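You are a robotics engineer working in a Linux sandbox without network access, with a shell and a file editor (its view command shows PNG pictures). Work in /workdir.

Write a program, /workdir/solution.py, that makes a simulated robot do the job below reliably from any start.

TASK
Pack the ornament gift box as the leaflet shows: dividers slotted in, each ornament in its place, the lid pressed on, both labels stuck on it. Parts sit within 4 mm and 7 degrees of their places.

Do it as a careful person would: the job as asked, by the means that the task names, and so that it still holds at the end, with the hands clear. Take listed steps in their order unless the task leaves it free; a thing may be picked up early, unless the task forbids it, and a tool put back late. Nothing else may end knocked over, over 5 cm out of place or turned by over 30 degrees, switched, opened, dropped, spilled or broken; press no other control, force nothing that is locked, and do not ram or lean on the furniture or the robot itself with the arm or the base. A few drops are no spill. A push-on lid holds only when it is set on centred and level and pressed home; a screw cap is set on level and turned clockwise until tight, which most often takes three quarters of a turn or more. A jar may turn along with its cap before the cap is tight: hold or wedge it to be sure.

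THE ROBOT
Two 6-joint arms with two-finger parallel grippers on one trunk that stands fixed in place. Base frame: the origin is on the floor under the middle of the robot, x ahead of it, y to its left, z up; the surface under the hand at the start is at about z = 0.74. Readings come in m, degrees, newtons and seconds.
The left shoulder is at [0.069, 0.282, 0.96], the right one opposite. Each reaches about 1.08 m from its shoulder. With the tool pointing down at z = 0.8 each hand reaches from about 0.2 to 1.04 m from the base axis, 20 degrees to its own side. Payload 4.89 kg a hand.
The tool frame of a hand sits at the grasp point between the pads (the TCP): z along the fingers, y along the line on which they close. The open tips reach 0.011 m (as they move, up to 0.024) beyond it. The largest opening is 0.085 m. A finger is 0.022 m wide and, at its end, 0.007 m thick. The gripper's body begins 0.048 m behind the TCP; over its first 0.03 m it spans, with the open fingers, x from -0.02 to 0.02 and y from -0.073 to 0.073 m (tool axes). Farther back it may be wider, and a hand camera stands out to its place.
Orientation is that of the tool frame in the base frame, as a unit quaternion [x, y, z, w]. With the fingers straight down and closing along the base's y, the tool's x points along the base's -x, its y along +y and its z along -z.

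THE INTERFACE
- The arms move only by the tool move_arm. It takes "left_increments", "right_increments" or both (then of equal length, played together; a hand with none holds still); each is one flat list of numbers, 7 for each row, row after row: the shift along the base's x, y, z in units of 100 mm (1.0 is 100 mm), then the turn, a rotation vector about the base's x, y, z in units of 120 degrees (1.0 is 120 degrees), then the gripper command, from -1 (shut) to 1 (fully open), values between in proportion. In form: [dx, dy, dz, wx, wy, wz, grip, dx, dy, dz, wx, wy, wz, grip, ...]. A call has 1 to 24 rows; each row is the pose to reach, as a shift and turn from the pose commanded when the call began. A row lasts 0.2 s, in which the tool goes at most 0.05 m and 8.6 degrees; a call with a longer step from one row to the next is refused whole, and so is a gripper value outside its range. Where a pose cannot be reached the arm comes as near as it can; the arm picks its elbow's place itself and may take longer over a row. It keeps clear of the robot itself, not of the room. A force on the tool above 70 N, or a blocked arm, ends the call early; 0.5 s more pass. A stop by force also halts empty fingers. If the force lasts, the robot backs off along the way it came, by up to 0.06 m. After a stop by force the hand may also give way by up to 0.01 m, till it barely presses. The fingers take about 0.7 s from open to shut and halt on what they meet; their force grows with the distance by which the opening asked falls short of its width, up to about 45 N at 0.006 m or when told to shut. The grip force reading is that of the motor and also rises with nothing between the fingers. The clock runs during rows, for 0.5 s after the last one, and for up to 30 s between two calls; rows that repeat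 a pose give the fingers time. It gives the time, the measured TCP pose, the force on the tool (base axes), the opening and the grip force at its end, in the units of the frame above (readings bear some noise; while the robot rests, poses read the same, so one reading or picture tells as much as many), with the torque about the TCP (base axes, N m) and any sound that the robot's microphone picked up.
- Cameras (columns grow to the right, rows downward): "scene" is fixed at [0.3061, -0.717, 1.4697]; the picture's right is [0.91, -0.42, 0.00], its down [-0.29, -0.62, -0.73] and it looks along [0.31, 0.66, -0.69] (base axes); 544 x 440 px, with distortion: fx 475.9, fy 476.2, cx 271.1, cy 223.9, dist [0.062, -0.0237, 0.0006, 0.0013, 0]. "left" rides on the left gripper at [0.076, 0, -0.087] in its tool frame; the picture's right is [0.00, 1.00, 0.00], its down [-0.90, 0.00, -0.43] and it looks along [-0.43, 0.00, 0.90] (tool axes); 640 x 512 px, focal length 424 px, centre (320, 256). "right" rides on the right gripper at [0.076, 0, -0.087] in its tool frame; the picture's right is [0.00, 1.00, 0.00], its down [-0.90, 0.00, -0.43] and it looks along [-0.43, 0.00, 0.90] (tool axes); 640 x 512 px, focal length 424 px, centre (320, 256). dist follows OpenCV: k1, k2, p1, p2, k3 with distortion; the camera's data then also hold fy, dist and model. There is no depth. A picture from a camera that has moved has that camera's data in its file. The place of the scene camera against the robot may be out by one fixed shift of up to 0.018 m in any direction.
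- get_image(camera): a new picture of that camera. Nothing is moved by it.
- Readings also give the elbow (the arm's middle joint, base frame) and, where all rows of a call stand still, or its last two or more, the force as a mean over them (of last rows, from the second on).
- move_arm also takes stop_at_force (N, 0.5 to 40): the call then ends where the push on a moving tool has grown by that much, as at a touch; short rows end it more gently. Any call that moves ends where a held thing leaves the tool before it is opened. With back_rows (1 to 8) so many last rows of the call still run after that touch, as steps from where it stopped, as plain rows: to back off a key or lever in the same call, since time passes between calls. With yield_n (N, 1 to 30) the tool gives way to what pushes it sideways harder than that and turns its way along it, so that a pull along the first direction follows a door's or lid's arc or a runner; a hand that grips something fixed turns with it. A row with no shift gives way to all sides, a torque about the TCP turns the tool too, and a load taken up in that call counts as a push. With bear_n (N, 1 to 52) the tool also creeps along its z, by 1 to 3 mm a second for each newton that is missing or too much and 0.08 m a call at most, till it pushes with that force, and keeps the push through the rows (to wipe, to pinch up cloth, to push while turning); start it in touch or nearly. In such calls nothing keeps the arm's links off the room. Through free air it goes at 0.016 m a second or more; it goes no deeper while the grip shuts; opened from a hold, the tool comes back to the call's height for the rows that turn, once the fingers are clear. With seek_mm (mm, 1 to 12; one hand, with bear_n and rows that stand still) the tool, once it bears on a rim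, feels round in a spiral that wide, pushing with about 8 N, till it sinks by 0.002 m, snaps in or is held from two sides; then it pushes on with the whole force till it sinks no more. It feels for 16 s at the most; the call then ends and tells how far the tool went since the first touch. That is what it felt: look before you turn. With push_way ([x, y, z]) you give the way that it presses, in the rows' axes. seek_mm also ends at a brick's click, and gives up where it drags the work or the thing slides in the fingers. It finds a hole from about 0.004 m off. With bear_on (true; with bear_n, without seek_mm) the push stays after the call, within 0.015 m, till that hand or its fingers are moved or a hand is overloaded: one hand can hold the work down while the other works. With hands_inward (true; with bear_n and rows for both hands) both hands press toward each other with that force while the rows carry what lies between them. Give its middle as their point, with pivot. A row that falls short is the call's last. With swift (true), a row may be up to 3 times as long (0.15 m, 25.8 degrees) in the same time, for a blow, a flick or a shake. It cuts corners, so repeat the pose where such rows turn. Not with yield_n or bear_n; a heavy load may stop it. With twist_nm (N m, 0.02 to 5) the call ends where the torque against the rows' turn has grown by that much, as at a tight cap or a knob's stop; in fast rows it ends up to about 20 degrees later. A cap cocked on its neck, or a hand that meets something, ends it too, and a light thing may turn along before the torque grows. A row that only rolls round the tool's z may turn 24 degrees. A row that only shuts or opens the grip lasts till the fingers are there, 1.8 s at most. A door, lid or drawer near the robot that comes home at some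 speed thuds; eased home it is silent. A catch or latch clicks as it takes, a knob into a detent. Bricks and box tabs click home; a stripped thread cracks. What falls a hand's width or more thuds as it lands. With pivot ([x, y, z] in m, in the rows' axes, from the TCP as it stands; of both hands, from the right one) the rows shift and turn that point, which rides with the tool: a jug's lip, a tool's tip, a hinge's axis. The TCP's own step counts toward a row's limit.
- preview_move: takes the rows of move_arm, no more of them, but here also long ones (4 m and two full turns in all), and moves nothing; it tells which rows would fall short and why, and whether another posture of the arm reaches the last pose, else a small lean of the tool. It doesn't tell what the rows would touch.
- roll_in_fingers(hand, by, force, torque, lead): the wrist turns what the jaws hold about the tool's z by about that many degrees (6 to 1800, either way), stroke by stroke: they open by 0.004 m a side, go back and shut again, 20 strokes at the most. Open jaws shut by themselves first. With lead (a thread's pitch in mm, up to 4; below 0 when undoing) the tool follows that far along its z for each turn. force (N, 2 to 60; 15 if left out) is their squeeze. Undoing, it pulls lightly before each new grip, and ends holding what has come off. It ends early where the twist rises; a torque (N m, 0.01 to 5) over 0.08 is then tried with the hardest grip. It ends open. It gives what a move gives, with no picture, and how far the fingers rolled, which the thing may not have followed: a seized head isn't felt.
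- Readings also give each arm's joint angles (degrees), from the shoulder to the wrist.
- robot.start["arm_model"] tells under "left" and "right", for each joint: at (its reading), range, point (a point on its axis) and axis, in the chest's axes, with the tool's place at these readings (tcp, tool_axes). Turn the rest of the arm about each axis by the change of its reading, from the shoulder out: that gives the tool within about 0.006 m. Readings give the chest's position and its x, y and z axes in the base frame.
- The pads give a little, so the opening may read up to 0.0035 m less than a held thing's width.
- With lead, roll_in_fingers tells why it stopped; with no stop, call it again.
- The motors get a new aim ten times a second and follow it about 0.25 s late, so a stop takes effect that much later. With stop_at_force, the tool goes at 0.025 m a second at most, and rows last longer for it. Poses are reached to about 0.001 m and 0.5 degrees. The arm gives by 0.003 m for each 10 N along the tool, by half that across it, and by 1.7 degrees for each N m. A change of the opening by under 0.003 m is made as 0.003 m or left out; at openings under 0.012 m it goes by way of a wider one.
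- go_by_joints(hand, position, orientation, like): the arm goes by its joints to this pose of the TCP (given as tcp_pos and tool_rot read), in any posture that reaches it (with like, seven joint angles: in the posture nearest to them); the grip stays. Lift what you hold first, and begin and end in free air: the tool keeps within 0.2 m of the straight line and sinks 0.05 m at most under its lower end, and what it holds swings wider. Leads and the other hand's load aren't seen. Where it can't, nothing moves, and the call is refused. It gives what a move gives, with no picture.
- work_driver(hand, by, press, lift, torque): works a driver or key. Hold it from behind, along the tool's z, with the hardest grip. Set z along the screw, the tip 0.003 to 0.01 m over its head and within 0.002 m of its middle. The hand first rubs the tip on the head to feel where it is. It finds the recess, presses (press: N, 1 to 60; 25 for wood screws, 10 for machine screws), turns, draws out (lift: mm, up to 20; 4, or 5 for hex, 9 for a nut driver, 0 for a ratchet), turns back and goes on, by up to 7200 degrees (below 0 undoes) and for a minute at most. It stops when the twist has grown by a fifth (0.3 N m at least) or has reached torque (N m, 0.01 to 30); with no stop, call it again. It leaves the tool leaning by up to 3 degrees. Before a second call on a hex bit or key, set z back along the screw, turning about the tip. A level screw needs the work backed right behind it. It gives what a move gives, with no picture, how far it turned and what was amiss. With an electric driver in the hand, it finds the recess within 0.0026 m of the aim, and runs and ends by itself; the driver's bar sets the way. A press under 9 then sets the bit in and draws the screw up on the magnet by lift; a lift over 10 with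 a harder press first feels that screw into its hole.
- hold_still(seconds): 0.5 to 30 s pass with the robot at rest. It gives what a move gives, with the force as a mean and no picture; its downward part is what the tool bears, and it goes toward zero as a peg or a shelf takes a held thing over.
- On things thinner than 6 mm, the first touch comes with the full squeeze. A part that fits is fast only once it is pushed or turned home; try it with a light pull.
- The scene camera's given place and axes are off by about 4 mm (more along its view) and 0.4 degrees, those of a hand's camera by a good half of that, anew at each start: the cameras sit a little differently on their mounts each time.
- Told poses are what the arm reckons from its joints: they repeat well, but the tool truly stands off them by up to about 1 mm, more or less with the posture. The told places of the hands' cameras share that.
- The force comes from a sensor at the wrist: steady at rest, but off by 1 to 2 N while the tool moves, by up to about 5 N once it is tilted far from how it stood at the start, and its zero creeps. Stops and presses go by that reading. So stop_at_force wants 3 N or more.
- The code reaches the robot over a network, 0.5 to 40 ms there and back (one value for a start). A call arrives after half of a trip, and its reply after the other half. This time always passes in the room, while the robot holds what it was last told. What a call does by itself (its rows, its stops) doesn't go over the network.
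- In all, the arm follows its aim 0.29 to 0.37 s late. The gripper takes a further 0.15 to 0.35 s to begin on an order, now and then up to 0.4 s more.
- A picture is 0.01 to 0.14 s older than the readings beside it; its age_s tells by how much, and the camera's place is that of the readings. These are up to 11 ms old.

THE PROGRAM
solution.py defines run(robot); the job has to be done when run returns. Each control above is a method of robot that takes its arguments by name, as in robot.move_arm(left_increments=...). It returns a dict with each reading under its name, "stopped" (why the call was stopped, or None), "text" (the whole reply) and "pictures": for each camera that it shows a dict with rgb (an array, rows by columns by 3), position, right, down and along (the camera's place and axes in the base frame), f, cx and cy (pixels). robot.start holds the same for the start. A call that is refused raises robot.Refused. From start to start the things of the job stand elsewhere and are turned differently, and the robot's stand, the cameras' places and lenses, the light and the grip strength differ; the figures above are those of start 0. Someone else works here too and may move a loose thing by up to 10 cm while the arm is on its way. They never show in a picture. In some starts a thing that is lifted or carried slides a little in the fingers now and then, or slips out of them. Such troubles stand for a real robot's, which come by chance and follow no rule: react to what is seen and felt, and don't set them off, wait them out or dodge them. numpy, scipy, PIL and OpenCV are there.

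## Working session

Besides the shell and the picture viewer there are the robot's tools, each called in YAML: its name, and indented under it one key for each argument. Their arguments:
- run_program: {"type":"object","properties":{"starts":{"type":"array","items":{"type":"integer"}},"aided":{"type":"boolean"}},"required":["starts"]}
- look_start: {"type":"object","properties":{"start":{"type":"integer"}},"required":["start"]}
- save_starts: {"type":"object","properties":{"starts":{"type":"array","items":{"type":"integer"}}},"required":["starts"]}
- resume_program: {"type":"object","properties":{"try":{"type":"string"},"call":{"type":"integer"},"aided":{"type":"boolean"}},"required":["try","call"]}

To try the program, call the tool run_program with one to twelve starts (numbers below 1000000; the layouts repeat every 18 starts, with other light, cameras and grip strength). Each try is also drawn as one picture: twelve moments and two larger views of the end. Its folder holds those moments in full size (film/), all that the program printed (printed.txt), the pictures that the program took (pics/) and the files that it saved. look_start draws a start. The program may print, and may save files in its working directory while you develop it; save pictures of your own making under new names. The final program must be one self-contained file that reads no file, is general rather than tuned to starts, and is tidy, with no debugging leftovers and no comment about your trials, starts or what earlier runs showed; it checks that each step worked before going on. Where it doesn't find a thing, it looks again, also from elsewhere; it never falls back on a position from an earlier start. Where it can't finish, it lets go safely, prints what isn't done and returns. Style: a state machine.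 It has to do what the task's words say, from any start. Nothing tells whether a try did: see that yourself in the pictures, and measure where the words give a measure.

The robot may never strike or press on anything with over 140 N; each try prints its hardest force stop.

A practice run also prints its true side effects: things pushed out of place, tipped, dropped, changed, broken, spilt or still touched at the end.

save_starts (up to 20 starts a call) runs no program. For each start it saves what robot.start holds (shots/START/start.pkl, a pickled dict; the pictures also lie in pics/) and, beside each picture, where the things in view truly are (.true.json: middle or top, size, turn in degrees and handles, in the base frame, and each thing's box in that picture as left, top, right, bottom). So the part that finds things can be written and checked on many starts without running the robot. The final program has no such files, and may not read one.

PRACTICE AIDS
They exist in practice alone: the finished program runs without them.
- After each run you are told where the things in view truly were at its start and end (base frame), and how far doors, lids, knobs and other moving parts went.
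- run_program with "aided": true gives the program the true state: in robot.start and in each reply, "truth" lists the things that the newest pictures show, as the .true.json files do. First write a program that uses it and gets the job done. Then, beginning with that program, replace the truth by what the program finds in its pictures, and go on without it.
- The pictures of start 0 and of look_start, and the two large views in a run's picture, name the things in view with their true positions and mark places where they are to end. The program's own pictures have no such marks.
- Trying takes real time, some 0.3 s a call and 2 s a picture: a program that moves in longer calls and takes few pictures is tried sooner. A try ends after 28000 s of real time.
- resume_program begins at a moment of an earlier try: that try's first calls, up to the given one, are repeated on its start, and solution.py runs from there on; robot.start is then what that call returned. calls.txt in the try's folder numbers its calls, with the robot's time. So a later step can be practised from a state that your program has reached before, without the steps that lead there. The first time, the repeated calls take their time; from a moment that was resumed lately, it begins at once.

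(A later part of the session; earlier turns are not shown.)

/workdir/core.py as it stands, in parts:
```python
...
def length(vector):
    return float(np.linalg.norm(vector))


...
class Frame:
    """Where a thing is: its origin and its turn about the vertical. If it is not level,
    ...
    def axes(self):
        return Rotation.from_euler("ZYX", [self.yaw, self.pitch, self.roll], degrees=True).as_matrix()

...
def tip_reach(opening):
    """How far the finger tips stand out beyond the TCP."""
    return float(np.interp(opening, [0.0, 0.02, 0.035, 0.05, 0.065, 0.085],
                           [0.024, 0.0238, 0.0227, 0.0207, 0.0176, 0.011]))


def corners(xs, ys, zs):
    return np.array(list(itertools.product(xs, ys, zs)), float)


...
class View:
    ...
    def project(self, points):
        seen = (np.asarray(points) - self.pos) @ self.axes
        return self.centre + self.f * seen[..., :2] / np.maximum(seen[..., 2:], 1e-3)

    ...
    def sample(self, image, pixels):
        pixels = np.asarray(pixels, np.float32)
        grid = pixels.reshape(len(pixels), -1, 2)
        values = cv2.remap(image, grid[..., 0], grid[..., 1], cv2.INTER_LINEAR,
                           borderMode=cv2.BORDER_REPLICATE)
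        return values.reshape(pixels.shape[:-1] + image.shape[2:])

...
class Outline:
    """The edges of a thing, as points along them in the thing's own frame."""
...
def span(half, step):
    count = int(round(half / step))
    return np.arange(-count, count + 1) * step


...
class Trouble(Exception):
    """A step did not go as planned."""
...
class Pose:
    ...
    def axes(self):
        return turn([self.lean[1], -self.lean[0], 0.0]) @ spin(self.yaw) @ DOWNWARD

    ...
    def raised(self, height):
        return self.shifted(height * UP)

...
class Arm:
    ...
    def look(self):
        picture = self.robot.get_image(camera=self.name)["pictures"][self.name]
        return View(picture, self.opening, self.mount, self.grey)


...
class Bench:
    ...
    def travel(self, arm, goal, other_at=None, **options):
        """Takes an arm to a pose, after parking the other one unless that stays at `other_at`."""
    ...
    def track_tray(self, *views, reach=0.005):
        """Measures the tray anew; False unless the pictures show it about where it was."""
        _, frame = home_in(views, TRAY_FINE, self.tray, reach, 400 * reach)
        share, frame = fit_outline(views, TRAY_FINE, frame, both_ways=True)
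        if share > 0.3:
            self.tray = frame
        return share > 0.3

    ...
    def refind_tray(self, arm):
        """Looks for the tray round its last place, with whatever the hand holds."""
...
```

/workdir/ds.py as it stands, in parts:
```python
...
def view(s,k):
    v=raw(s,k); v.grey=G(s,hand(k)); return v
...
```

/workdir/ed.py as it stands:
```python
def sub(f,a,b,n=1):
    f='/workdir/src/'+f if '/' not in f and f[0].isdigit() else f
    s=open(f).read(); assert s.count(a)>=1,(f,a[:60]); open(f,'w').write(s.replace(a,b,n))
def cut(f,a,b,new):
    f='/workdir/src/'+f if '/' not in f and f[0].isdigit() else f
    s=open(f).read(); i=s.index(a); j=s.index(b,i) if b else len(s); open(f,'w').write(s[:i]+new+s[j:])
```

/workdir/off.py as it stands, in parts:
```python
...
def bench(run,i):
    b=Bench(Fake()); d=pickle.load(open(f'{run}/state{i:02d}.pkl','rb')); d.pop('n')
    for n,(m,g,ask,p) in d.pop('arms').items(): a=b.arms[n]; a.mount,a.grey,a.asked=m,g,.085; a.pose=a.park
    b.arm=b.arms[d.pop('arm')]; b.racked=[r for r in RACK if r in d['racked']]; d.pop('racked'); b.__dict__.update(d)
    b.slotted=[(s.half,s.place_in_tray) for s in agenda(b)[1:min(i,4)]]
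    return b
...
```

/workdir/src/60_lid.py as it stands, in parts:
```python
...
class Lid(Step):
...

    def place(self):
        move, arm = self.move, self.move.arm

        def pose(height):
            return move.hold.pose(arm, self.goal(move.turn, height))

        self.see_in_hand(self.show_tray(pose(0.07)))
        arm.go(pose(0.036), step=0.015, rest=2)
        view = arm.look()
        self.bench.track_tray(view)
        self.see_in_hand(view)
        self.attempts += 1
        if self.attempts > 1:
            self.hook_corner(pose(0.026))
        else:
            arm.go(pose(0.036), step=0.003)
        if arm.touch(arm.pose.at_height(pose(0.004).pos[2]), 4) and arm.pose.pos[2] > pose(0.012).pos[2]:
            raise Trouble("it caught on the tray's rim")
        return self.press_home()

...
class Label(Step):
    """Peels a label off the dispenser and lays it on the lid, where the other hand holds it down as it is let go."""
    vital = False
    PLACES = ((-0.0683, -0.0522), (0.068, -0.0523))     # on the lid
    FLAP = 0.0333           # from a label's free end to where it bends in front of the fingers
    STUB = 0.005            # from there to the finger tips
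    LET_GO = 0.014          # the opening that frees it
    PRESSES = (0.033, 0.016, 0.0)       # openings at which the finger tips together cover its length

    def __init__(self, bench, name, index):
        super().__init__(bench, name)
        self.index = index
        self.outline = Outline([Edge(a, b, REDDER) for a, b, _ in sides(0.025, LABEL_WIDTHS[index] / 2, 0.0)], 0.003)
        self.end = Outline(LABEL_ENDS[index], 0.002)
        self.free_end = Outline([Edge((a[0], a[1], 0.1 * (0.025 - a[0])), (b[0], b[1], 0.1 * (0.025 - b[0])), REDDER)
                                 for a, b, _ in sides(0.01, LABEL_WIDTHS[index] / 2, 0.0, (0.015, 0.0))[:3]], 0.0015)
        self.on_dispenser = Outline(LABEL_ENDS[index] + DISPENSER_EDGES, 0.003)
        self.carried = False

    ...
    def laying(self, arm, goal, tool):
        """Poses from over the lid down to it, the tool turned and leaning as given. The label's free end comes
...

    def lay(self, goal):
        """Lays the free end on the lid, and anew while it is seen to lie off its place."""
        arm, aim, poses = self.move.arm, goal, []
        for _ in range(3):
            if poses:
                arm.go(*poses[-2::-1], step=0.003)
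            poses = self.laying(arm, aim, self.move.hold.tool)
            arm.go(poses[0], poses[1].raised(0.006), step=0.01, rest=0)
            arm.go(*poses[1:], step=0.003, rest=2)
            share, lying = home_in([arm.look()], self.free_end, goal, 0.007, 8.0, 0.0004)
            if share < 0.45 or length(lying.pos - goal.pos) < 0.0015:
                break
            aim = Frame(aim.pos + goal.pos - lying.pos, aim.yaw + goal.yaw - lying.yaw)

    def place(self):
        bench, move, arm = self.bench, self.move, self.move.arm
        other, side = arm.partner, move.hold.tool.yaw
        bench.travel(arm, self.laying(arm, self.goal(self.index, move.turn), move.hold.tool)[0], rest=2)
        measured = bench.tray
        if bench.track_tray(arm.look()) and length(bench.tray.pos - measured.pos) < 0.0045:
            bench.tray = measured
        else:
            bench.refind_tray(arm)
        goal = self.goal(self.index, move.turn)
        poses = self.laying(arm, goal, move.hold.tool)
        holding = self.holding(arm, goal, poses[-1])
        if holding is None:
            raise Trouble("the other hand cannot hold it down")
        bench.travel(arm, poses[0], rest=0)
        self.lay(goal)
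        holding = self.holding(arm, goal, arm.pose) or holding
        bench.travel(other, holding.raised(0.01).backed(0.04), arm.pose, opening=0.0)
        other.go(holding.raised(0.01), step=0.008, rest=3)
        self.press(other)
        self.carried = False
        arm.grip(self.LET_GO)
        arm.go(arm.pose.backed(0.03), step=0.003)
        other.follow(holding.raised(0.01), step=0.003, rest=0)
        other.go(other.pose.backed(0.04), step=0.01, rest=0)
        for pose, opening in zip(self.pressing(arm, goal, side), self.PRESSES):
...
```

```bash
cd /workdir && cat t_stub2.py
```

```text
from viz import *
import os,sys,glob,re
IM=[]
def depth(view,tool):
    depths=np.arange(0.0,0.026,0.0002)
    pts=tool.pos+corners((0.011,),span(0.003,0.0002),tip_reach(0.)-depths)@tool.axes.T
    light=np.log(view.sample(view.rgb.mean(-1),view.project(pts)).reshape(-1,len(depths))+10)
    ridge=light[4:-4]-np.maximum(light[:-8],light[8:])
    line=ridge[ridge[:,30:50].mean(1).argmax()]; ref=line[30:50].mean()
    d=depths[30+np.cumsum(line[30:]-ref/2).argmax()]
    im=np.clip((light-3)*110,0,255).astype(np.uint8).T.copy(); im[int(d/.0002),:4]=255; IM.append(cv2.resize(im,None,fx=2,fy=2))
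    return d,ref
rows=[]
for R in sorted(glob.glob('runs/073*')+glob.glob('runs/075*')+glob.glob('runs/074*')):
  done=set(); last=None; pk=[]
  for f in sorted(os.listdir(R)):
    if f[0]=='v' and f.endswith('pkl'):
        d=pickle.load(open(R+'/'+f,'rb'))
        if 'label' in d['tag'][0] and d['tag'][1]=='pick': pk.append(lv(R,int(f[1:5])))
        if 'label' in d['tag'][0] and d['tag'][1]=='place' and d['tag'][0] not in done:
            v=lv(R,int(f[1:5])); i=int('caution' in d['tag'][0]); st=Label(None,'',i)
            if d['pose'][0][2]>.83: last=v; continue
            done.add(d['tag'][0])
            g=min((Frame(Frame(at_height(v.tray.pos,LID_ON),v.tray.yaw+t).place((*st.PLACES[i],0)),v.tray.yaw+t) for t in (0,180)),key=lambda g:length(g.pos-v.pose.pos))
            s,L=home_in([v],st.free_end,g,.008,6.,.0004); e=g.local(L.place((.025,0,0)))*1000
            D=pickle.load(open(glob.glob(R+'/state1[78].pkl')[0],'rb'))['dispenser']; p=pk[-2]
            fr=home_in([p],st.on_dispenser,D,.004,0.)[1]; f2=fit_outline([p],st.on_dispenser,fr,free=2)[1]; f4=fit_outline([p],st.on_dispenser,fr,free=4)[1]; fe=fit_outline([p],st.end,fr,free=2)[1]
            Lf=Frame(at_height(v.tray.pos,LID_ON),v.tray.yaw); Lf=fit_outline([last],LID,home_in([last],LID,Lf,.004,1.)[1])[1]; ly=(g.local(Lf.pos)-g.local(at_height(v.tray.pos,LID_ON)))*1000
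            pt=pk[-1].pose; ty=f2.local(pt.pos+pt.axes[:,2]*.024)[1]-LABEL_ROWS[i]
            print(R[5:],'pc'[i],'side %d'%np.sign(wrap(v.pose.yaw-g.yaw)),'lean %d'%(length(pt.lean)+.5),'depth %.1f %.1f (%.2f)'%(depth(pk[-1],pk[-1].pose)[0]*1000,(dl:=depth(last,last.pose))[0]*1000,dl[1]),'x %.1f y %.1f yaw %.1f'%(e[0]-25,e[1],L.yaw-g.yaw),)
            rows.append((dl[0]*1000,e[0]-25))
r=np.array(rows); c=np.polyfit(r[:,0],r[:,1],1); print(c,np.std(r[:,1]-np.polyval(c,r[:,0])),-c[1]/c[0])
sheet(IM,22)
```

```bash
cd /workdir && cat ed.py && cat > tmp/e1.py <<'EOF'
from ed import *
F='src/60_lid.py'
cut(F,'        self.free_end = Outline(','        self.on_dispenser =','')
cut(F,'    def lay(self, goal):','    def place(self):','''    def offset(self, view):
        """How far the hand has to be set along the label, for how deep it sits in the fingers.
        Its edge shows as a bright line between them."""
        tool, depths = self.move.arm.pose, np.arange(0.0, 0.026, 0.0002)
        points = tool.pos + corners((0.011,), span(0.003, 0.0002), tip_reach(0.0) - depths) @ tool.axes.T
        light = np.log(view.sample(view.rgb.mean(-1), view.project(points)).reshape(-1, len(depths)) + 10)
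        ridge = light[4:-4] - np.maximum(light[:-8], light[8:])
        line = ridge[ridge[:, 30:50].mean(1).argmax(), 30:]
        bright = line[:20].mean()
        if bright < 0.3:
            return 0.0
        return 0.73 * (np.clip(depths[30 + np.cumsum(line - bright / 2).argmax()], 0.008, 0.02) - self.DEPTH)

''')
sub(F,'''    LET_GO = 0.014 ''','''    DEPTH = 0.013           # how deep its other end then sits between them
    LET_GO = 0.014 ''')
cut(F,'        measured = bench.tray\n        if bench.track_tray(arm.look()) and length(bench.tray.pos - measured.pos) < 0.0045:\n            bench.tray = measured\n        else:\n            bench.refind_tray(arm)\n        goal = self.goal(self.index, move.turn)\n        poses','        bench.travel(other, holding.raised','''        view, measured = arm.look(), bench.tray
        offset = self.offset(view)
        if bench.track_tray(view) and length(bench.tray.pos - measured.pos) < 0.0045:
            bench.tray = measured
        else:
            bench.refind_tray(arm)
        goal = self.goal(self.index, move.turn)
        poses = self.laying(arm, Frame(goal.place((offset, 0, 0)), goal.yaw), move.hold.tool)
        holding = self.holding(arm, goal, poses[-1])
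        if holding is None:
            raise Trouble("the other hand cannot hold it down")
        bench.travel(arm, poses[0], rest=0)
        arm.go(poses[1].raised(0.006), step=0.01, rest=0)
        arm.go(*poses[1:], step=0.003, rest=2)
''')
EOF
python3 tmp/e1.py && sed -n '/def place(self):/,$p' src/60_lid.py | sed -n '/move.hold.tool.yaw$/,/def press/p' | tail -42; sed -n '/^class Step/,/^class Survey/p' src/50_steps.py; cat src/70_run.py
```

```text
def sub(f,a,b,n=1):
    f='/workdir/src/'+f if '/' not in f and f[0].isdigit() else f
    s=open(f).read(); assert s.count(a)>=1,(f,a[:60]); open(f,'w').write(s.replace(a,b,n))
def cut(f,a,b,new):
    f='/workdir/src/'+f if '/' not in f and f[0].isdigit() else f
    s=open(f).read(); i=s.index(a); j=s.index(b,i) if b else len(s); open(f,'w').write(s[:i]+new+s[j:])
        other, side = arm.partner, move.hold.tool.yaw
        bench.travel(arm, self.laying(arm, self.goal(self.index, move.turn), move.hold.tool)[0], rest=2)
        view, measured = arm.look(), bench.tray
        offset = self.offset(view)
        if bench.track_tray(view) and length(bench.tray.pos - measured.pos) < 0.0045:
            bench.tray = measured
        else:
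            bench.refind_tray(arm)
        goal = self.goal(self.index, move.turn)
        poses = self.laying(arm, Frame(goal.place((offset, 0, 0)), goal.yaw), move.hold.tool)
        holding = self.holding(arm, goal, poses[-1])
        if holding is None:
            raise Trouble("the other hand cannot hold it down")
        bench.travel(arm, poses[0], rest=0)
        arm.go(poses[1].raised(0.006), step=0.01, rest=0)
        arm.go(*poses[1:], step=0.003, rest=2)
        bench.travel(other, holding.raised(0.01).backed(0.04), arm.pose, opening=0.0)
        other.go(holding.raised(0.01), step=0.008, rest=3)
        self.press(other)
        self.carried = False
        arm.grip(self.LET_GO)
        arm.go(arm.pose.backed(0.03), step=0.003)
        other.follow(holding.raised(0.01), step=0.003, rest=0)
        other.go(other.pose.backed(0.04), step=0.01, rest=0)
        for pose, opening in zip(self.pressing(arm, goal, side), self.PRESSES):
            if opening == self.PRESSES[0]:
                bench.travel(arm, pose.raised(0.02), opening=opening)
            arm.go(pose, opening=opening, rest=4)
            self.press(arm)
            arm.follow(pose, step=0.003, rest=0)
        arm.go(arm.pose.at_height(CRUISE))
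        return State.CHECK

    def press(self, arm):
class Step:
    """One step of the leaflet. Each state is a method that returns the next state."""
    vital = True            # the later steps make no sense without it

    def __init__(self, bench, name):
        self.bench, self.name = bench, name
        self.move = None
        self.flaw = None    # what is amiss with it although it is over

    def search(self):
        self.bench.survey()
        for view in self.bench.views:
            self.bench.note(view)
        return State.FIND

    def recover(self):
        arm = self.bench.arm
        if arm.pose.pos[2] < CRUISE - 0.03:
            arm.follow(arm.pose.backed(0.05), step=0.015)
        if arm.load is not None and arm.holds:
            return State.PLACE
        arm.load = None
        return State.CHECK

    def judge(self, distance, angle):
        """Notes it if the part is too far from its place, in millimetres or degrees."""
        if distance > 4 or abs(angle) > 7:
            self.flaw = f"it seems to be {distance:.0f} mm and {abs(angle):.0f} degrees off its place"

    def let_go(self):
        """Puts down whatever is still held, on a bare part of the table."""
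        bench, arm = self.bench, self.bench.arm
        if arm.load is None or not arm.holds:
            return
        hold = Hold.of(Frame(arm.pose.pos, 0.0), arm.pose)
        blocks = np.vstack([bench.room(arm), bench.clutter()[1:]])
        for spot, yaw in itertools.product(bench.free_spots(), sorted(span(180, 30), key=abs)):
            low = hold.pose(arm, Frame(spot + 0.026 * UP, yaw))
            if bench.is_free(arm, [low], arm.opening + 0.01, blocks) and self.can_go(arm, low.at_height(CRUISE)):
                bench.travel(arm, low.at_height(CRUISE))
                arm.touch(low, 4)
                arm.grip(arm.opening + 0.01)
                arm.go(arm.pose.backed(0.05), step=0.012)
                return
        raise Trouble("there is no room to put it down")

    def grasp_gap(self, arm, pick, opening, width, blocks):
        """How freely a hand can come down to a pick and close there."""
        return min(clearance(blocks, arm.spheres(pose, fingers)) for pose, fingers in (
            (pick, opening), (pick, width), (pick.backed(0.02), opening), (pick.backed(0.05), OPEN)))

    def can_go(self, arm, *goals):
        """Whether an arm can go to these poses one after the other."""
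        path = [arm.pose]
        for goal in goals:
            way = self.bench.route(arm, goal, self.bench.room(arm), path[-1])
            if way is None:
                return False
            path += way
        return True

    def hover(self):
        """Takes the open hand to just over the pick, and a picture from there."""
        self.bench.travel(self.move.arm, self.move.pick.backed(0.05), opening=OPEN, rest=2)
        return self.move.arm.look()

    def come_down(self):
        """Goes on from `hover` to the pick."""
        arm, pick = self.move.arm, self.move.pick
        arm.grip(self.move.opening)
        arm.go(pick.backed(0.035), rest=0)
        if arm.touch(pick, 6) and length(arm.pose.pos - pick.pos) > 0.0045:
            raise Trouble("the fingers met something on the way down")

    def take(self, squeeze, widths, points, radius):
        """Grips the part, which has spheres of that radius round its points."""
        arm = self.move.arm
        arm.squeeze(squeeze, self.move.pick)
        if not arm.holds and squeeze - 0.003 > widths[0]:
            arm.squeeze(squeeze - 0.0032, self.move.pick)
        if not (arm.holds and widths[0] < arm.opening < widths[1]):
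            found = arm.opening
            arm.grip(self.move.opening)
            raise Trouble(f"the fingers closed to {found / MM:.1f} mm")
        arm.load = self.move.hold.load(points, radius)

    def lift(self):
        self.move.arm.go(self.move.pick.backed(0.06), step=0.012, rest=0)

    def show_tray(self, pose, **options):
        """Carries the part to a pose over the tray and measures the tray from there."""
        arm = self.move.arm
        self.bench.travel(arm, pose, rest=2, **options)
        if not arm.holds:
            raise Trouble("it has slipped out of the fingers")
        view = arm.look()
        if not self.bench.track_tray(view):
            arm.go(pose.shifted(-0.05 * heading(pose.yaw)), rest=2)
            behind = arm.look()
            arm.go(pose)
            if not self.bench.track_tray(view, behind):
                self.bench.refind_tray(arm)
                raise Trouble("the tray was not where it had been")
        return view

    def feel_top(self, arm, point, yaw, force):
        """Presses on a point with shut fingers: how much higher than expected it was found."""
        pose = arm.unwound(tips_at(point, yaw))
        self.bench.travel(arm, pose.raised(0.025), opening=0.0, rest=3)
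        met = arm.touch(pose.raised(-0.009), force)
        height = arm.actual.pos[2] - pose.pos[2] if met else -np.inf
        arm.go(pose.raised(0.025), rest=0)
        return height


class Survey(Step):


# ------------------------------------------------------------------ the state machine

PATIENCE = {State.SEARCH: 3, State.SET_ASIDE: 4, State.RECOVER: 5}      # visits to a state within one step


def agenda(bench):
    """The steps in the leaflet's order."""
    ornaments = [("pine cone", "cone", 83.7, 24.8, 0), ("yarn ball", "yarn", 84, -24.8, 0),
                 ("gold bauble", "gold", 84, -61.3, 0), ("red bauble", "red", 84, 61.3, 0),
                 ("cinnamon bundle", "cinnamon", 0, 60.4, 0), ("berry sprig", "sprig", 0, 21.7, 0)]
    return [Survey(bench),
            Divider(bench, "the long divider", RACK[0], 0.0),
            Divider(bench, "the first short divider", RACK[1], 0.0573),
            Divider(bench, "the second short divider", RACK[2], -0.0573),
            *(Ornament(bench, f"the {which} {name}", kind, sign * x, sign * y, yaw + 90 - 90 * sign)
              for name, kind, x, y, yaw in ornaments for which, sign in (("first", 1), ("second", -1))),
            Lid(bench),
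            Label(bench, "the price label", 0),
            Label(bench, "the caution label", 1)]


def carry_out(step):
    """Runs a step from state to state. Returns why it could not be done, or None."""
    state, visits, reason = State.FIND, Counter(), "it was not found"
    while state is not State.DONE:
        visits[state] += 1
        if visits[state] > PATIENCE.get(state, 10):
            return reason
        try:
            state = getattr(step, state.value)()
        except Trouble as trouble:
            reason, state = str(trouble), State.RECOVER
            print(f"{step.name}: {reason}")
    return step.flaw


def run(robot):
    bench = Bench(robot)
    steps, undone = agenda(bench), []
    while steps:
        step = steps.pop(0)
        reason = carry_out(step)
        if reason:
            undone.append(f"{step.name} ({reason})")
            with suppress(Trouble):
                step.let_go()
            if step.vital:
                undone += [later.name for later in steps]
                break
    for arm in (bench.arm, bench.arm.partner):
        with suppress(Trouble):
            if arm.pose.pos[2] < arm.park.pos[2] - 0.05:
                bench.travel(arm, arm.park, arm.partner.pose)
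    print("Not done: " + "; ".join(undone) if undone else "The box is packed.")
```

```bash
cd /workdir && cat src/30_arm.py
```

```text
# ------------------------------------------------------------------ arms

class Trouble(Exception):
    """A step did not go as planned."""


@dataclass
class Pose:
    """A tool pose. At `yaw` the hand camera looks that way and the fingers close across it;
    `lean` tips the fingers toward a level direction by its length in degrees."""
    pos: np.ndarray
    yaw: float
    lean: tuple = (0.0, 0.0, 0.0)

    @cached_property
    def axes(self):
        return turn([self.lean[1], -self.lean[0], 0.0]) @ spin(self.yaw) @ DOWNWARD

    def shifted(self, shift):
        return replace(self, pos=self.pos + shift)

    def raised(self, height):
        return self.shifted(height * UP)

    def at_height(self, z):
        return replace(self, pos=at_height(self.pos, z))

    def backed(self, distance):
        return self.shifted(-distance * self.axes[:, 2])

    def toward(self, other, share):
        return Pose(self.pos + share * (other.pos - self.pos), self.yaw + share * (other.yaw - self.yaw),
                    np.add(self.lean, share * np.subtract(other.lean, self.lean)))


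def pose_from(pos, axes, yaw_near):
    tilt = np.degrees(np.arccos(np.clip(-axes[2, 2], -1, 1)))
    lean = flat(axes[:, 2]) * tilt / (length(axes[:2, 2]) + 1e-9)
    upright = turn([-lean[1], lean[0], 0.0]) @ axes
    return Pose(np.array(pos, float), yaw_near + wrap(bearing(-upright[:, 0]) - yaw_near), lean)


def aimed(target, yaw, distance, lean=(0.0, 0.0, 0.0)):
    """The pose from which the hand camera looks straight at a target."""
    pose = Pose(np.zeros(3), yaw, lean)
    return pose.shifted(target - pose.axes @ (CAMERA_AT + distance * CAMERA_ALONG))


def tips_at(point, yaw, lean=(0.0, 0.0, 0.0), opening=0.0):
    """The pose that has the middle between the finger tips at a point."""
    return Pose(np.array(point, float), yaw, lean).backed(tip_reach(opening))


def steps_between(start, end, step, angle):
    """Poses from after `start` to `end`, no farther apart than that step and angle."""
    change = np.degrees(Rotation.from_matrix(end.axes @ start.axes.T).magnitude())
    count = int(max(length(end.pos - start.pos) / step, max(change, abs(end.yaw - start.yaw)) / angle)) + 1
    return [start.toward(end, (k + 1) / count) for k in range(count)]


@lru_cache(maxsize=None)
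def hand_spheres(opening):
    """The hand as rows of x, y, z and radius in tool axes, a safety margin included."""
    tip, half = tip_reach(opening), opening / 2
    section = [(0, 0), (6.5, 0), (6.5, 6), (13, 8), (13, 16), (0, 12), (13, 26), (13, 36), (24, 44)]
    finger = [(x, half + y * MM, tip - z * MM, 0.002) for x in span(0.011, 0.0055) for y, z in section]
    knuckle = [(x, y, z, 0.012) for x in (-0.011, 0.011) for y, z in (
        (half + 0.02, -0.026), (0.038 + 0.3 * opening, -0.045), (0.053 + 0.13 * opening, -0.064), (0.015, -0.055))]
    side = np.array(finger + knuckle)
    return np.vstack([side, side * [1, -1, 1, 1], (0, 0, -0.1, 0.048), (0, 0, -0.14, 0.048), (0, 0, -0.19, 0.05),
                      (0.082, 0, -0.1, 0.034), (0.05, 0, -0.12, 0.03), (-0.035, 0, -0.098, 0.032)])


class Arm:
    """One arm with its gripper and camera."""
    UPPER, FORE, SIDE_STEP, WRIST, HAND = 0.425, 0.392, 0.134, 0.1, 0.242

    def __init__(self, robot, name):
        self.robot, self.name = robot, name
        self.side = 1.0 if name == "left" else -1.0
        self.base = np.array([0.06, 0.42 * self.side, 0.96])
        self.reading = robot.start
        self.partner = None
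        self.mount = np.zeros(6)
        self.grey = None
        self.asked = 0.085
        self.load = None        # while it carries something: spheres round that, in tool axes
        self.park = Pose(np.array([0.4, 0.35 if name == "left" else -0.46, 1.08]), 0.0)
        self.pose = pose_from(*self._measured(), 0.0)

    def _measured(self):
        quaternion = self.reading[self.name + "_tool_rot"]
        return np.array(self.reading[self.name + "_tcp_pos"]), Rotation.from_quat(quaternion).as_matrix()

    @property
    def opening(self):
        return self.reading[self.name + "_gripper_width"]

    @property
    def force(self):
        return np.array(self.reading[self.name + "_ft_force"])

    @property
    def actual(self):
        return pose_from(*self._measured(), self.pose.yaw)

    @property
    def holds(self):
        """Whether something keeps the fingers apart."""
        return self.opening > self.asked + 0.0009

    def outward(self, point):
        """The direction from the arm's base to a point."""
        return bearing(np.asarray(point) - self.base)

    def unwound(self, pose):
        """The same pose, its yaw counted as the wrist has to turn to it."""
        return replace(pose, yaw=self.outward(pose.pos) + wrap(pose.yaw - self.outward(pose.pos)))

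    def joints(self, pose):
        """Elbow, forearm's end and the two wrist joints at a pose; None if it is out of range."""
        axes = pose.axes
        hand_root = pose.pos - self.HAND * axes[:, 2]
        radius = length(flat(hand_root - self.base))
        if radius < 0.25:
            return None
        ahead = heading(self.outward(hand_root) + self.side * np.degrees(np.arcsin(self.SIDE_STEP / radius)))
        left = np.cross(UP, ahead)
        link = np.cross(axes[:, 2], left)
        if length(link) < 0.3:
            return None
        link /= length(link)
        roll = np.degrees(np.arctan2(np.cross(axes[:, 0], link) @ axes[:, 2], -link @ axes[:, 0]))
        wrist = hand_root - self.WRIST * link
        forearm_end = wrist + self.side * self.SIDE_STEP * left
        reach = forearm_end - self.base
        distance = length(reach)
        if not 0.17 < distance < self.UPPER + self.FORE - 0.005 or abs(roll) > 170:
            return None
        bend = np.arccos((self.UPPER ** 2 + distance ** 2 - self.FORE ** 2) / (2 * self.UPPER * distance))
        rise = np.arctan2(reach[2], reach @ ahead) + bend
        elbow = self.base + self.UPPER * (np.cos(rise) * ahead + np.sin(rise) * UP)
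        return elbow, forearm_end, wrist, hand_root

    def spheres(self, pose, opening):
        """Forearm, hand and load at a pose, as rows of centre and radius; None if out of range."""
        joints = self.joints(pose)
        if joints is None:
            return None
        elbow, forearm_end, wrist, hand_root = joints
        links = np.vstack([np.linspace(elbow, forearm_end, 5), wrist, hand_root])
        hand = hand_spheres(round(opening, 3))
        hand = hand if self.load is None else np.vstack([hand, self.load])
        return np.vstack([np.c_[links, np.full(len(links), 0.07)],
                          np.c_[pose.pos + hand[:, :3] @ pose.axes.T, hand[:, 3]]])

    def _rows(self, poses, opening):
        rows = []
        for pose in poses:
            change = Rotation.from_matrix(pose.axes @ self.pose.axes.T).as_rotvec(degrees=True)
            rows += [*(pose.pos - self.pose.pos) / 0.1, *change / 120, np.clip(opening / 0.0425 - 1, -1, 1)]
        return {self.name + "_increments": [float(value) for value in rows]}

    def _play(self, poses, opening, **options):
        """One call with a row for each pose. Returns why it stopped early, or None."""
        self.reading = self.partner.reading = self.robot.move_arm(**self._rows(poses, opening), **options)
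        start, stopped = self.pose, self.reading["stopped"]
        self.pose, self.asked = poses[-1], opening
        if stopped:
            self.partner.pose, self.pose = self.partner.actual, self.actual
        if stopped and "on the row's line" in stopped:
            self.pose = min(steps_between(start, poses[-1], 0.0002, 5), key=self.distance)
        return stopped

    def distance(self, pose):
        return length(pose.pos - self.reading[self.name + "_tcp_pos"])

    def reaches(self, *poses):
        """Whether the robot says that it can go through these poses."""
        path = [self.pose, *poses]
        rows = [row for a, b in zip(path, path[1:]) for row in steps_between(a, b, 0.4, 60)]
        try:
            return "every row is in reach" in self.robot.preview_move(**self._rows(rows, self.asked))["text"]
        except self.robot.Refused:
            return False

    def follow(self, *poses, step=0.045, opening=None, rest=1, **options):
        """Goes through the poses in straight lines. Returns why it stopped early, or None."""
        path = [self.pose, *poses]
        rows = [row for a, b in zip(path, path[1:]) for row in steps_between(a, b, step, 7.5)] + path[-1:] * rest
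        while rows:
            part, rows = rows[:22], rows[22:]
            stopped = self._play(part, self.asked if opening is None else opening, **options)
            if stopped and "left the tool" in stopped and (self.load is None or self.holds):
                nearest = min(range(len(part)), key=lambda k: length(part[k].pos - self.pose.pos)
                              + 0.002 * abs(part[k].yaw - self.pose.yaw))
                rows = steps_between(self.pose, part[nearest], step, 7.5) + part[nearest + 1:] + rows
            elif stopped:
                return stopped
        return None

    def go(self, *poses, **options):
        """As `follow`, where nothing should be in the way."""
        stopped = self.follow(*poses, **options)
        if not stopped and self.distance(self.pose) > 0.002:
            stopped = self.follow(self.pose)
        if not stopped and self.distance(self.pose) > 0.002:
            self.pose = self.actual
            stopped = self.follow(poses[-1], step=0.01)
        if stopped:
            raise Trouble(f"the {self.name} arm {stopped.split(';')[0]}")
        if self.distance(self.pose) > 0.004:
            self.pose = self.actual
            raise Trouble(f"the {self.name} arm fell short")

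    def touch(self, pose, force, step=0.004):
        """Goes slowly to a pose; True if it met something with that force on the way."""
        stopped = self.follow(pose, step=step, rest=0, stop_at_force=force)
        if stopped and "force" not in stopped:
            raise Trouble(f"the {self.name} arm {stopped.split(';')[0]}")
        return bool(stopped)

    def bear_down(self, force):
        """Presses down with that force until this hand is next moved."""
        self._play([self.pose] * 5, self.asked, bear_n=force, bear_on=True, push_way=[0.0, 0.0, -1.0])

    def grip(self, opening):
        """Sets the fingers; opening them ends the carrying of a load."""
        if opening > self.asked:
            self.load = None
        self._play([self.pose] * 2, opening)

    def squeeze(self, opening, pose):
        """Closes the fingers on something at a pose and waits until they have come to rest."""
        for _ in range(6):
            before = self.opening
            if not self._play(steps_between(self.pose, pose, 0.004, 5)[:20] + [pose], opening) \
                    and abs(self.opening - before) < 0.0004:
                return

    def look(self):
        picture = self.robot.get_image(camera=self.name)["pictures"][self.name]
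        return View(picture, self.opening, self.mount, self.grey)


@dataclass
class Hold:
    """How a thing sits in the fingers: the tool's pose in the thing's own frame."""
    tool: Pose

    @staticmethod
    def of(frame, pose):
        return Hold(pose_from(frame.local(pose.pos), frame.axes.T @ pose.axes, pose.yaw - frame.yaw))

    def pose(self, arm, frame):
        """The tool's pose with the thing at a frame."""
        return arm.unwound(pose_from(frame.place(self.tool.pos), frame.axes @ self.tool.axes, 0.0))

    def frame(self, pose):
        """Where the thing is, with the tool at a pose."""
        axes = pose.axes @ self.tool.axes.T
        return frame_from(pose.pos - axes @ self.tool.pos, axes)

    def load(self, points, radius):
        """Spheres round these points of the thing, in tool axes."""
        return np.c_[(np.asarray(points) - self.tool.pos) @ self.tool.axes, np.full(len(points), radius)]
```

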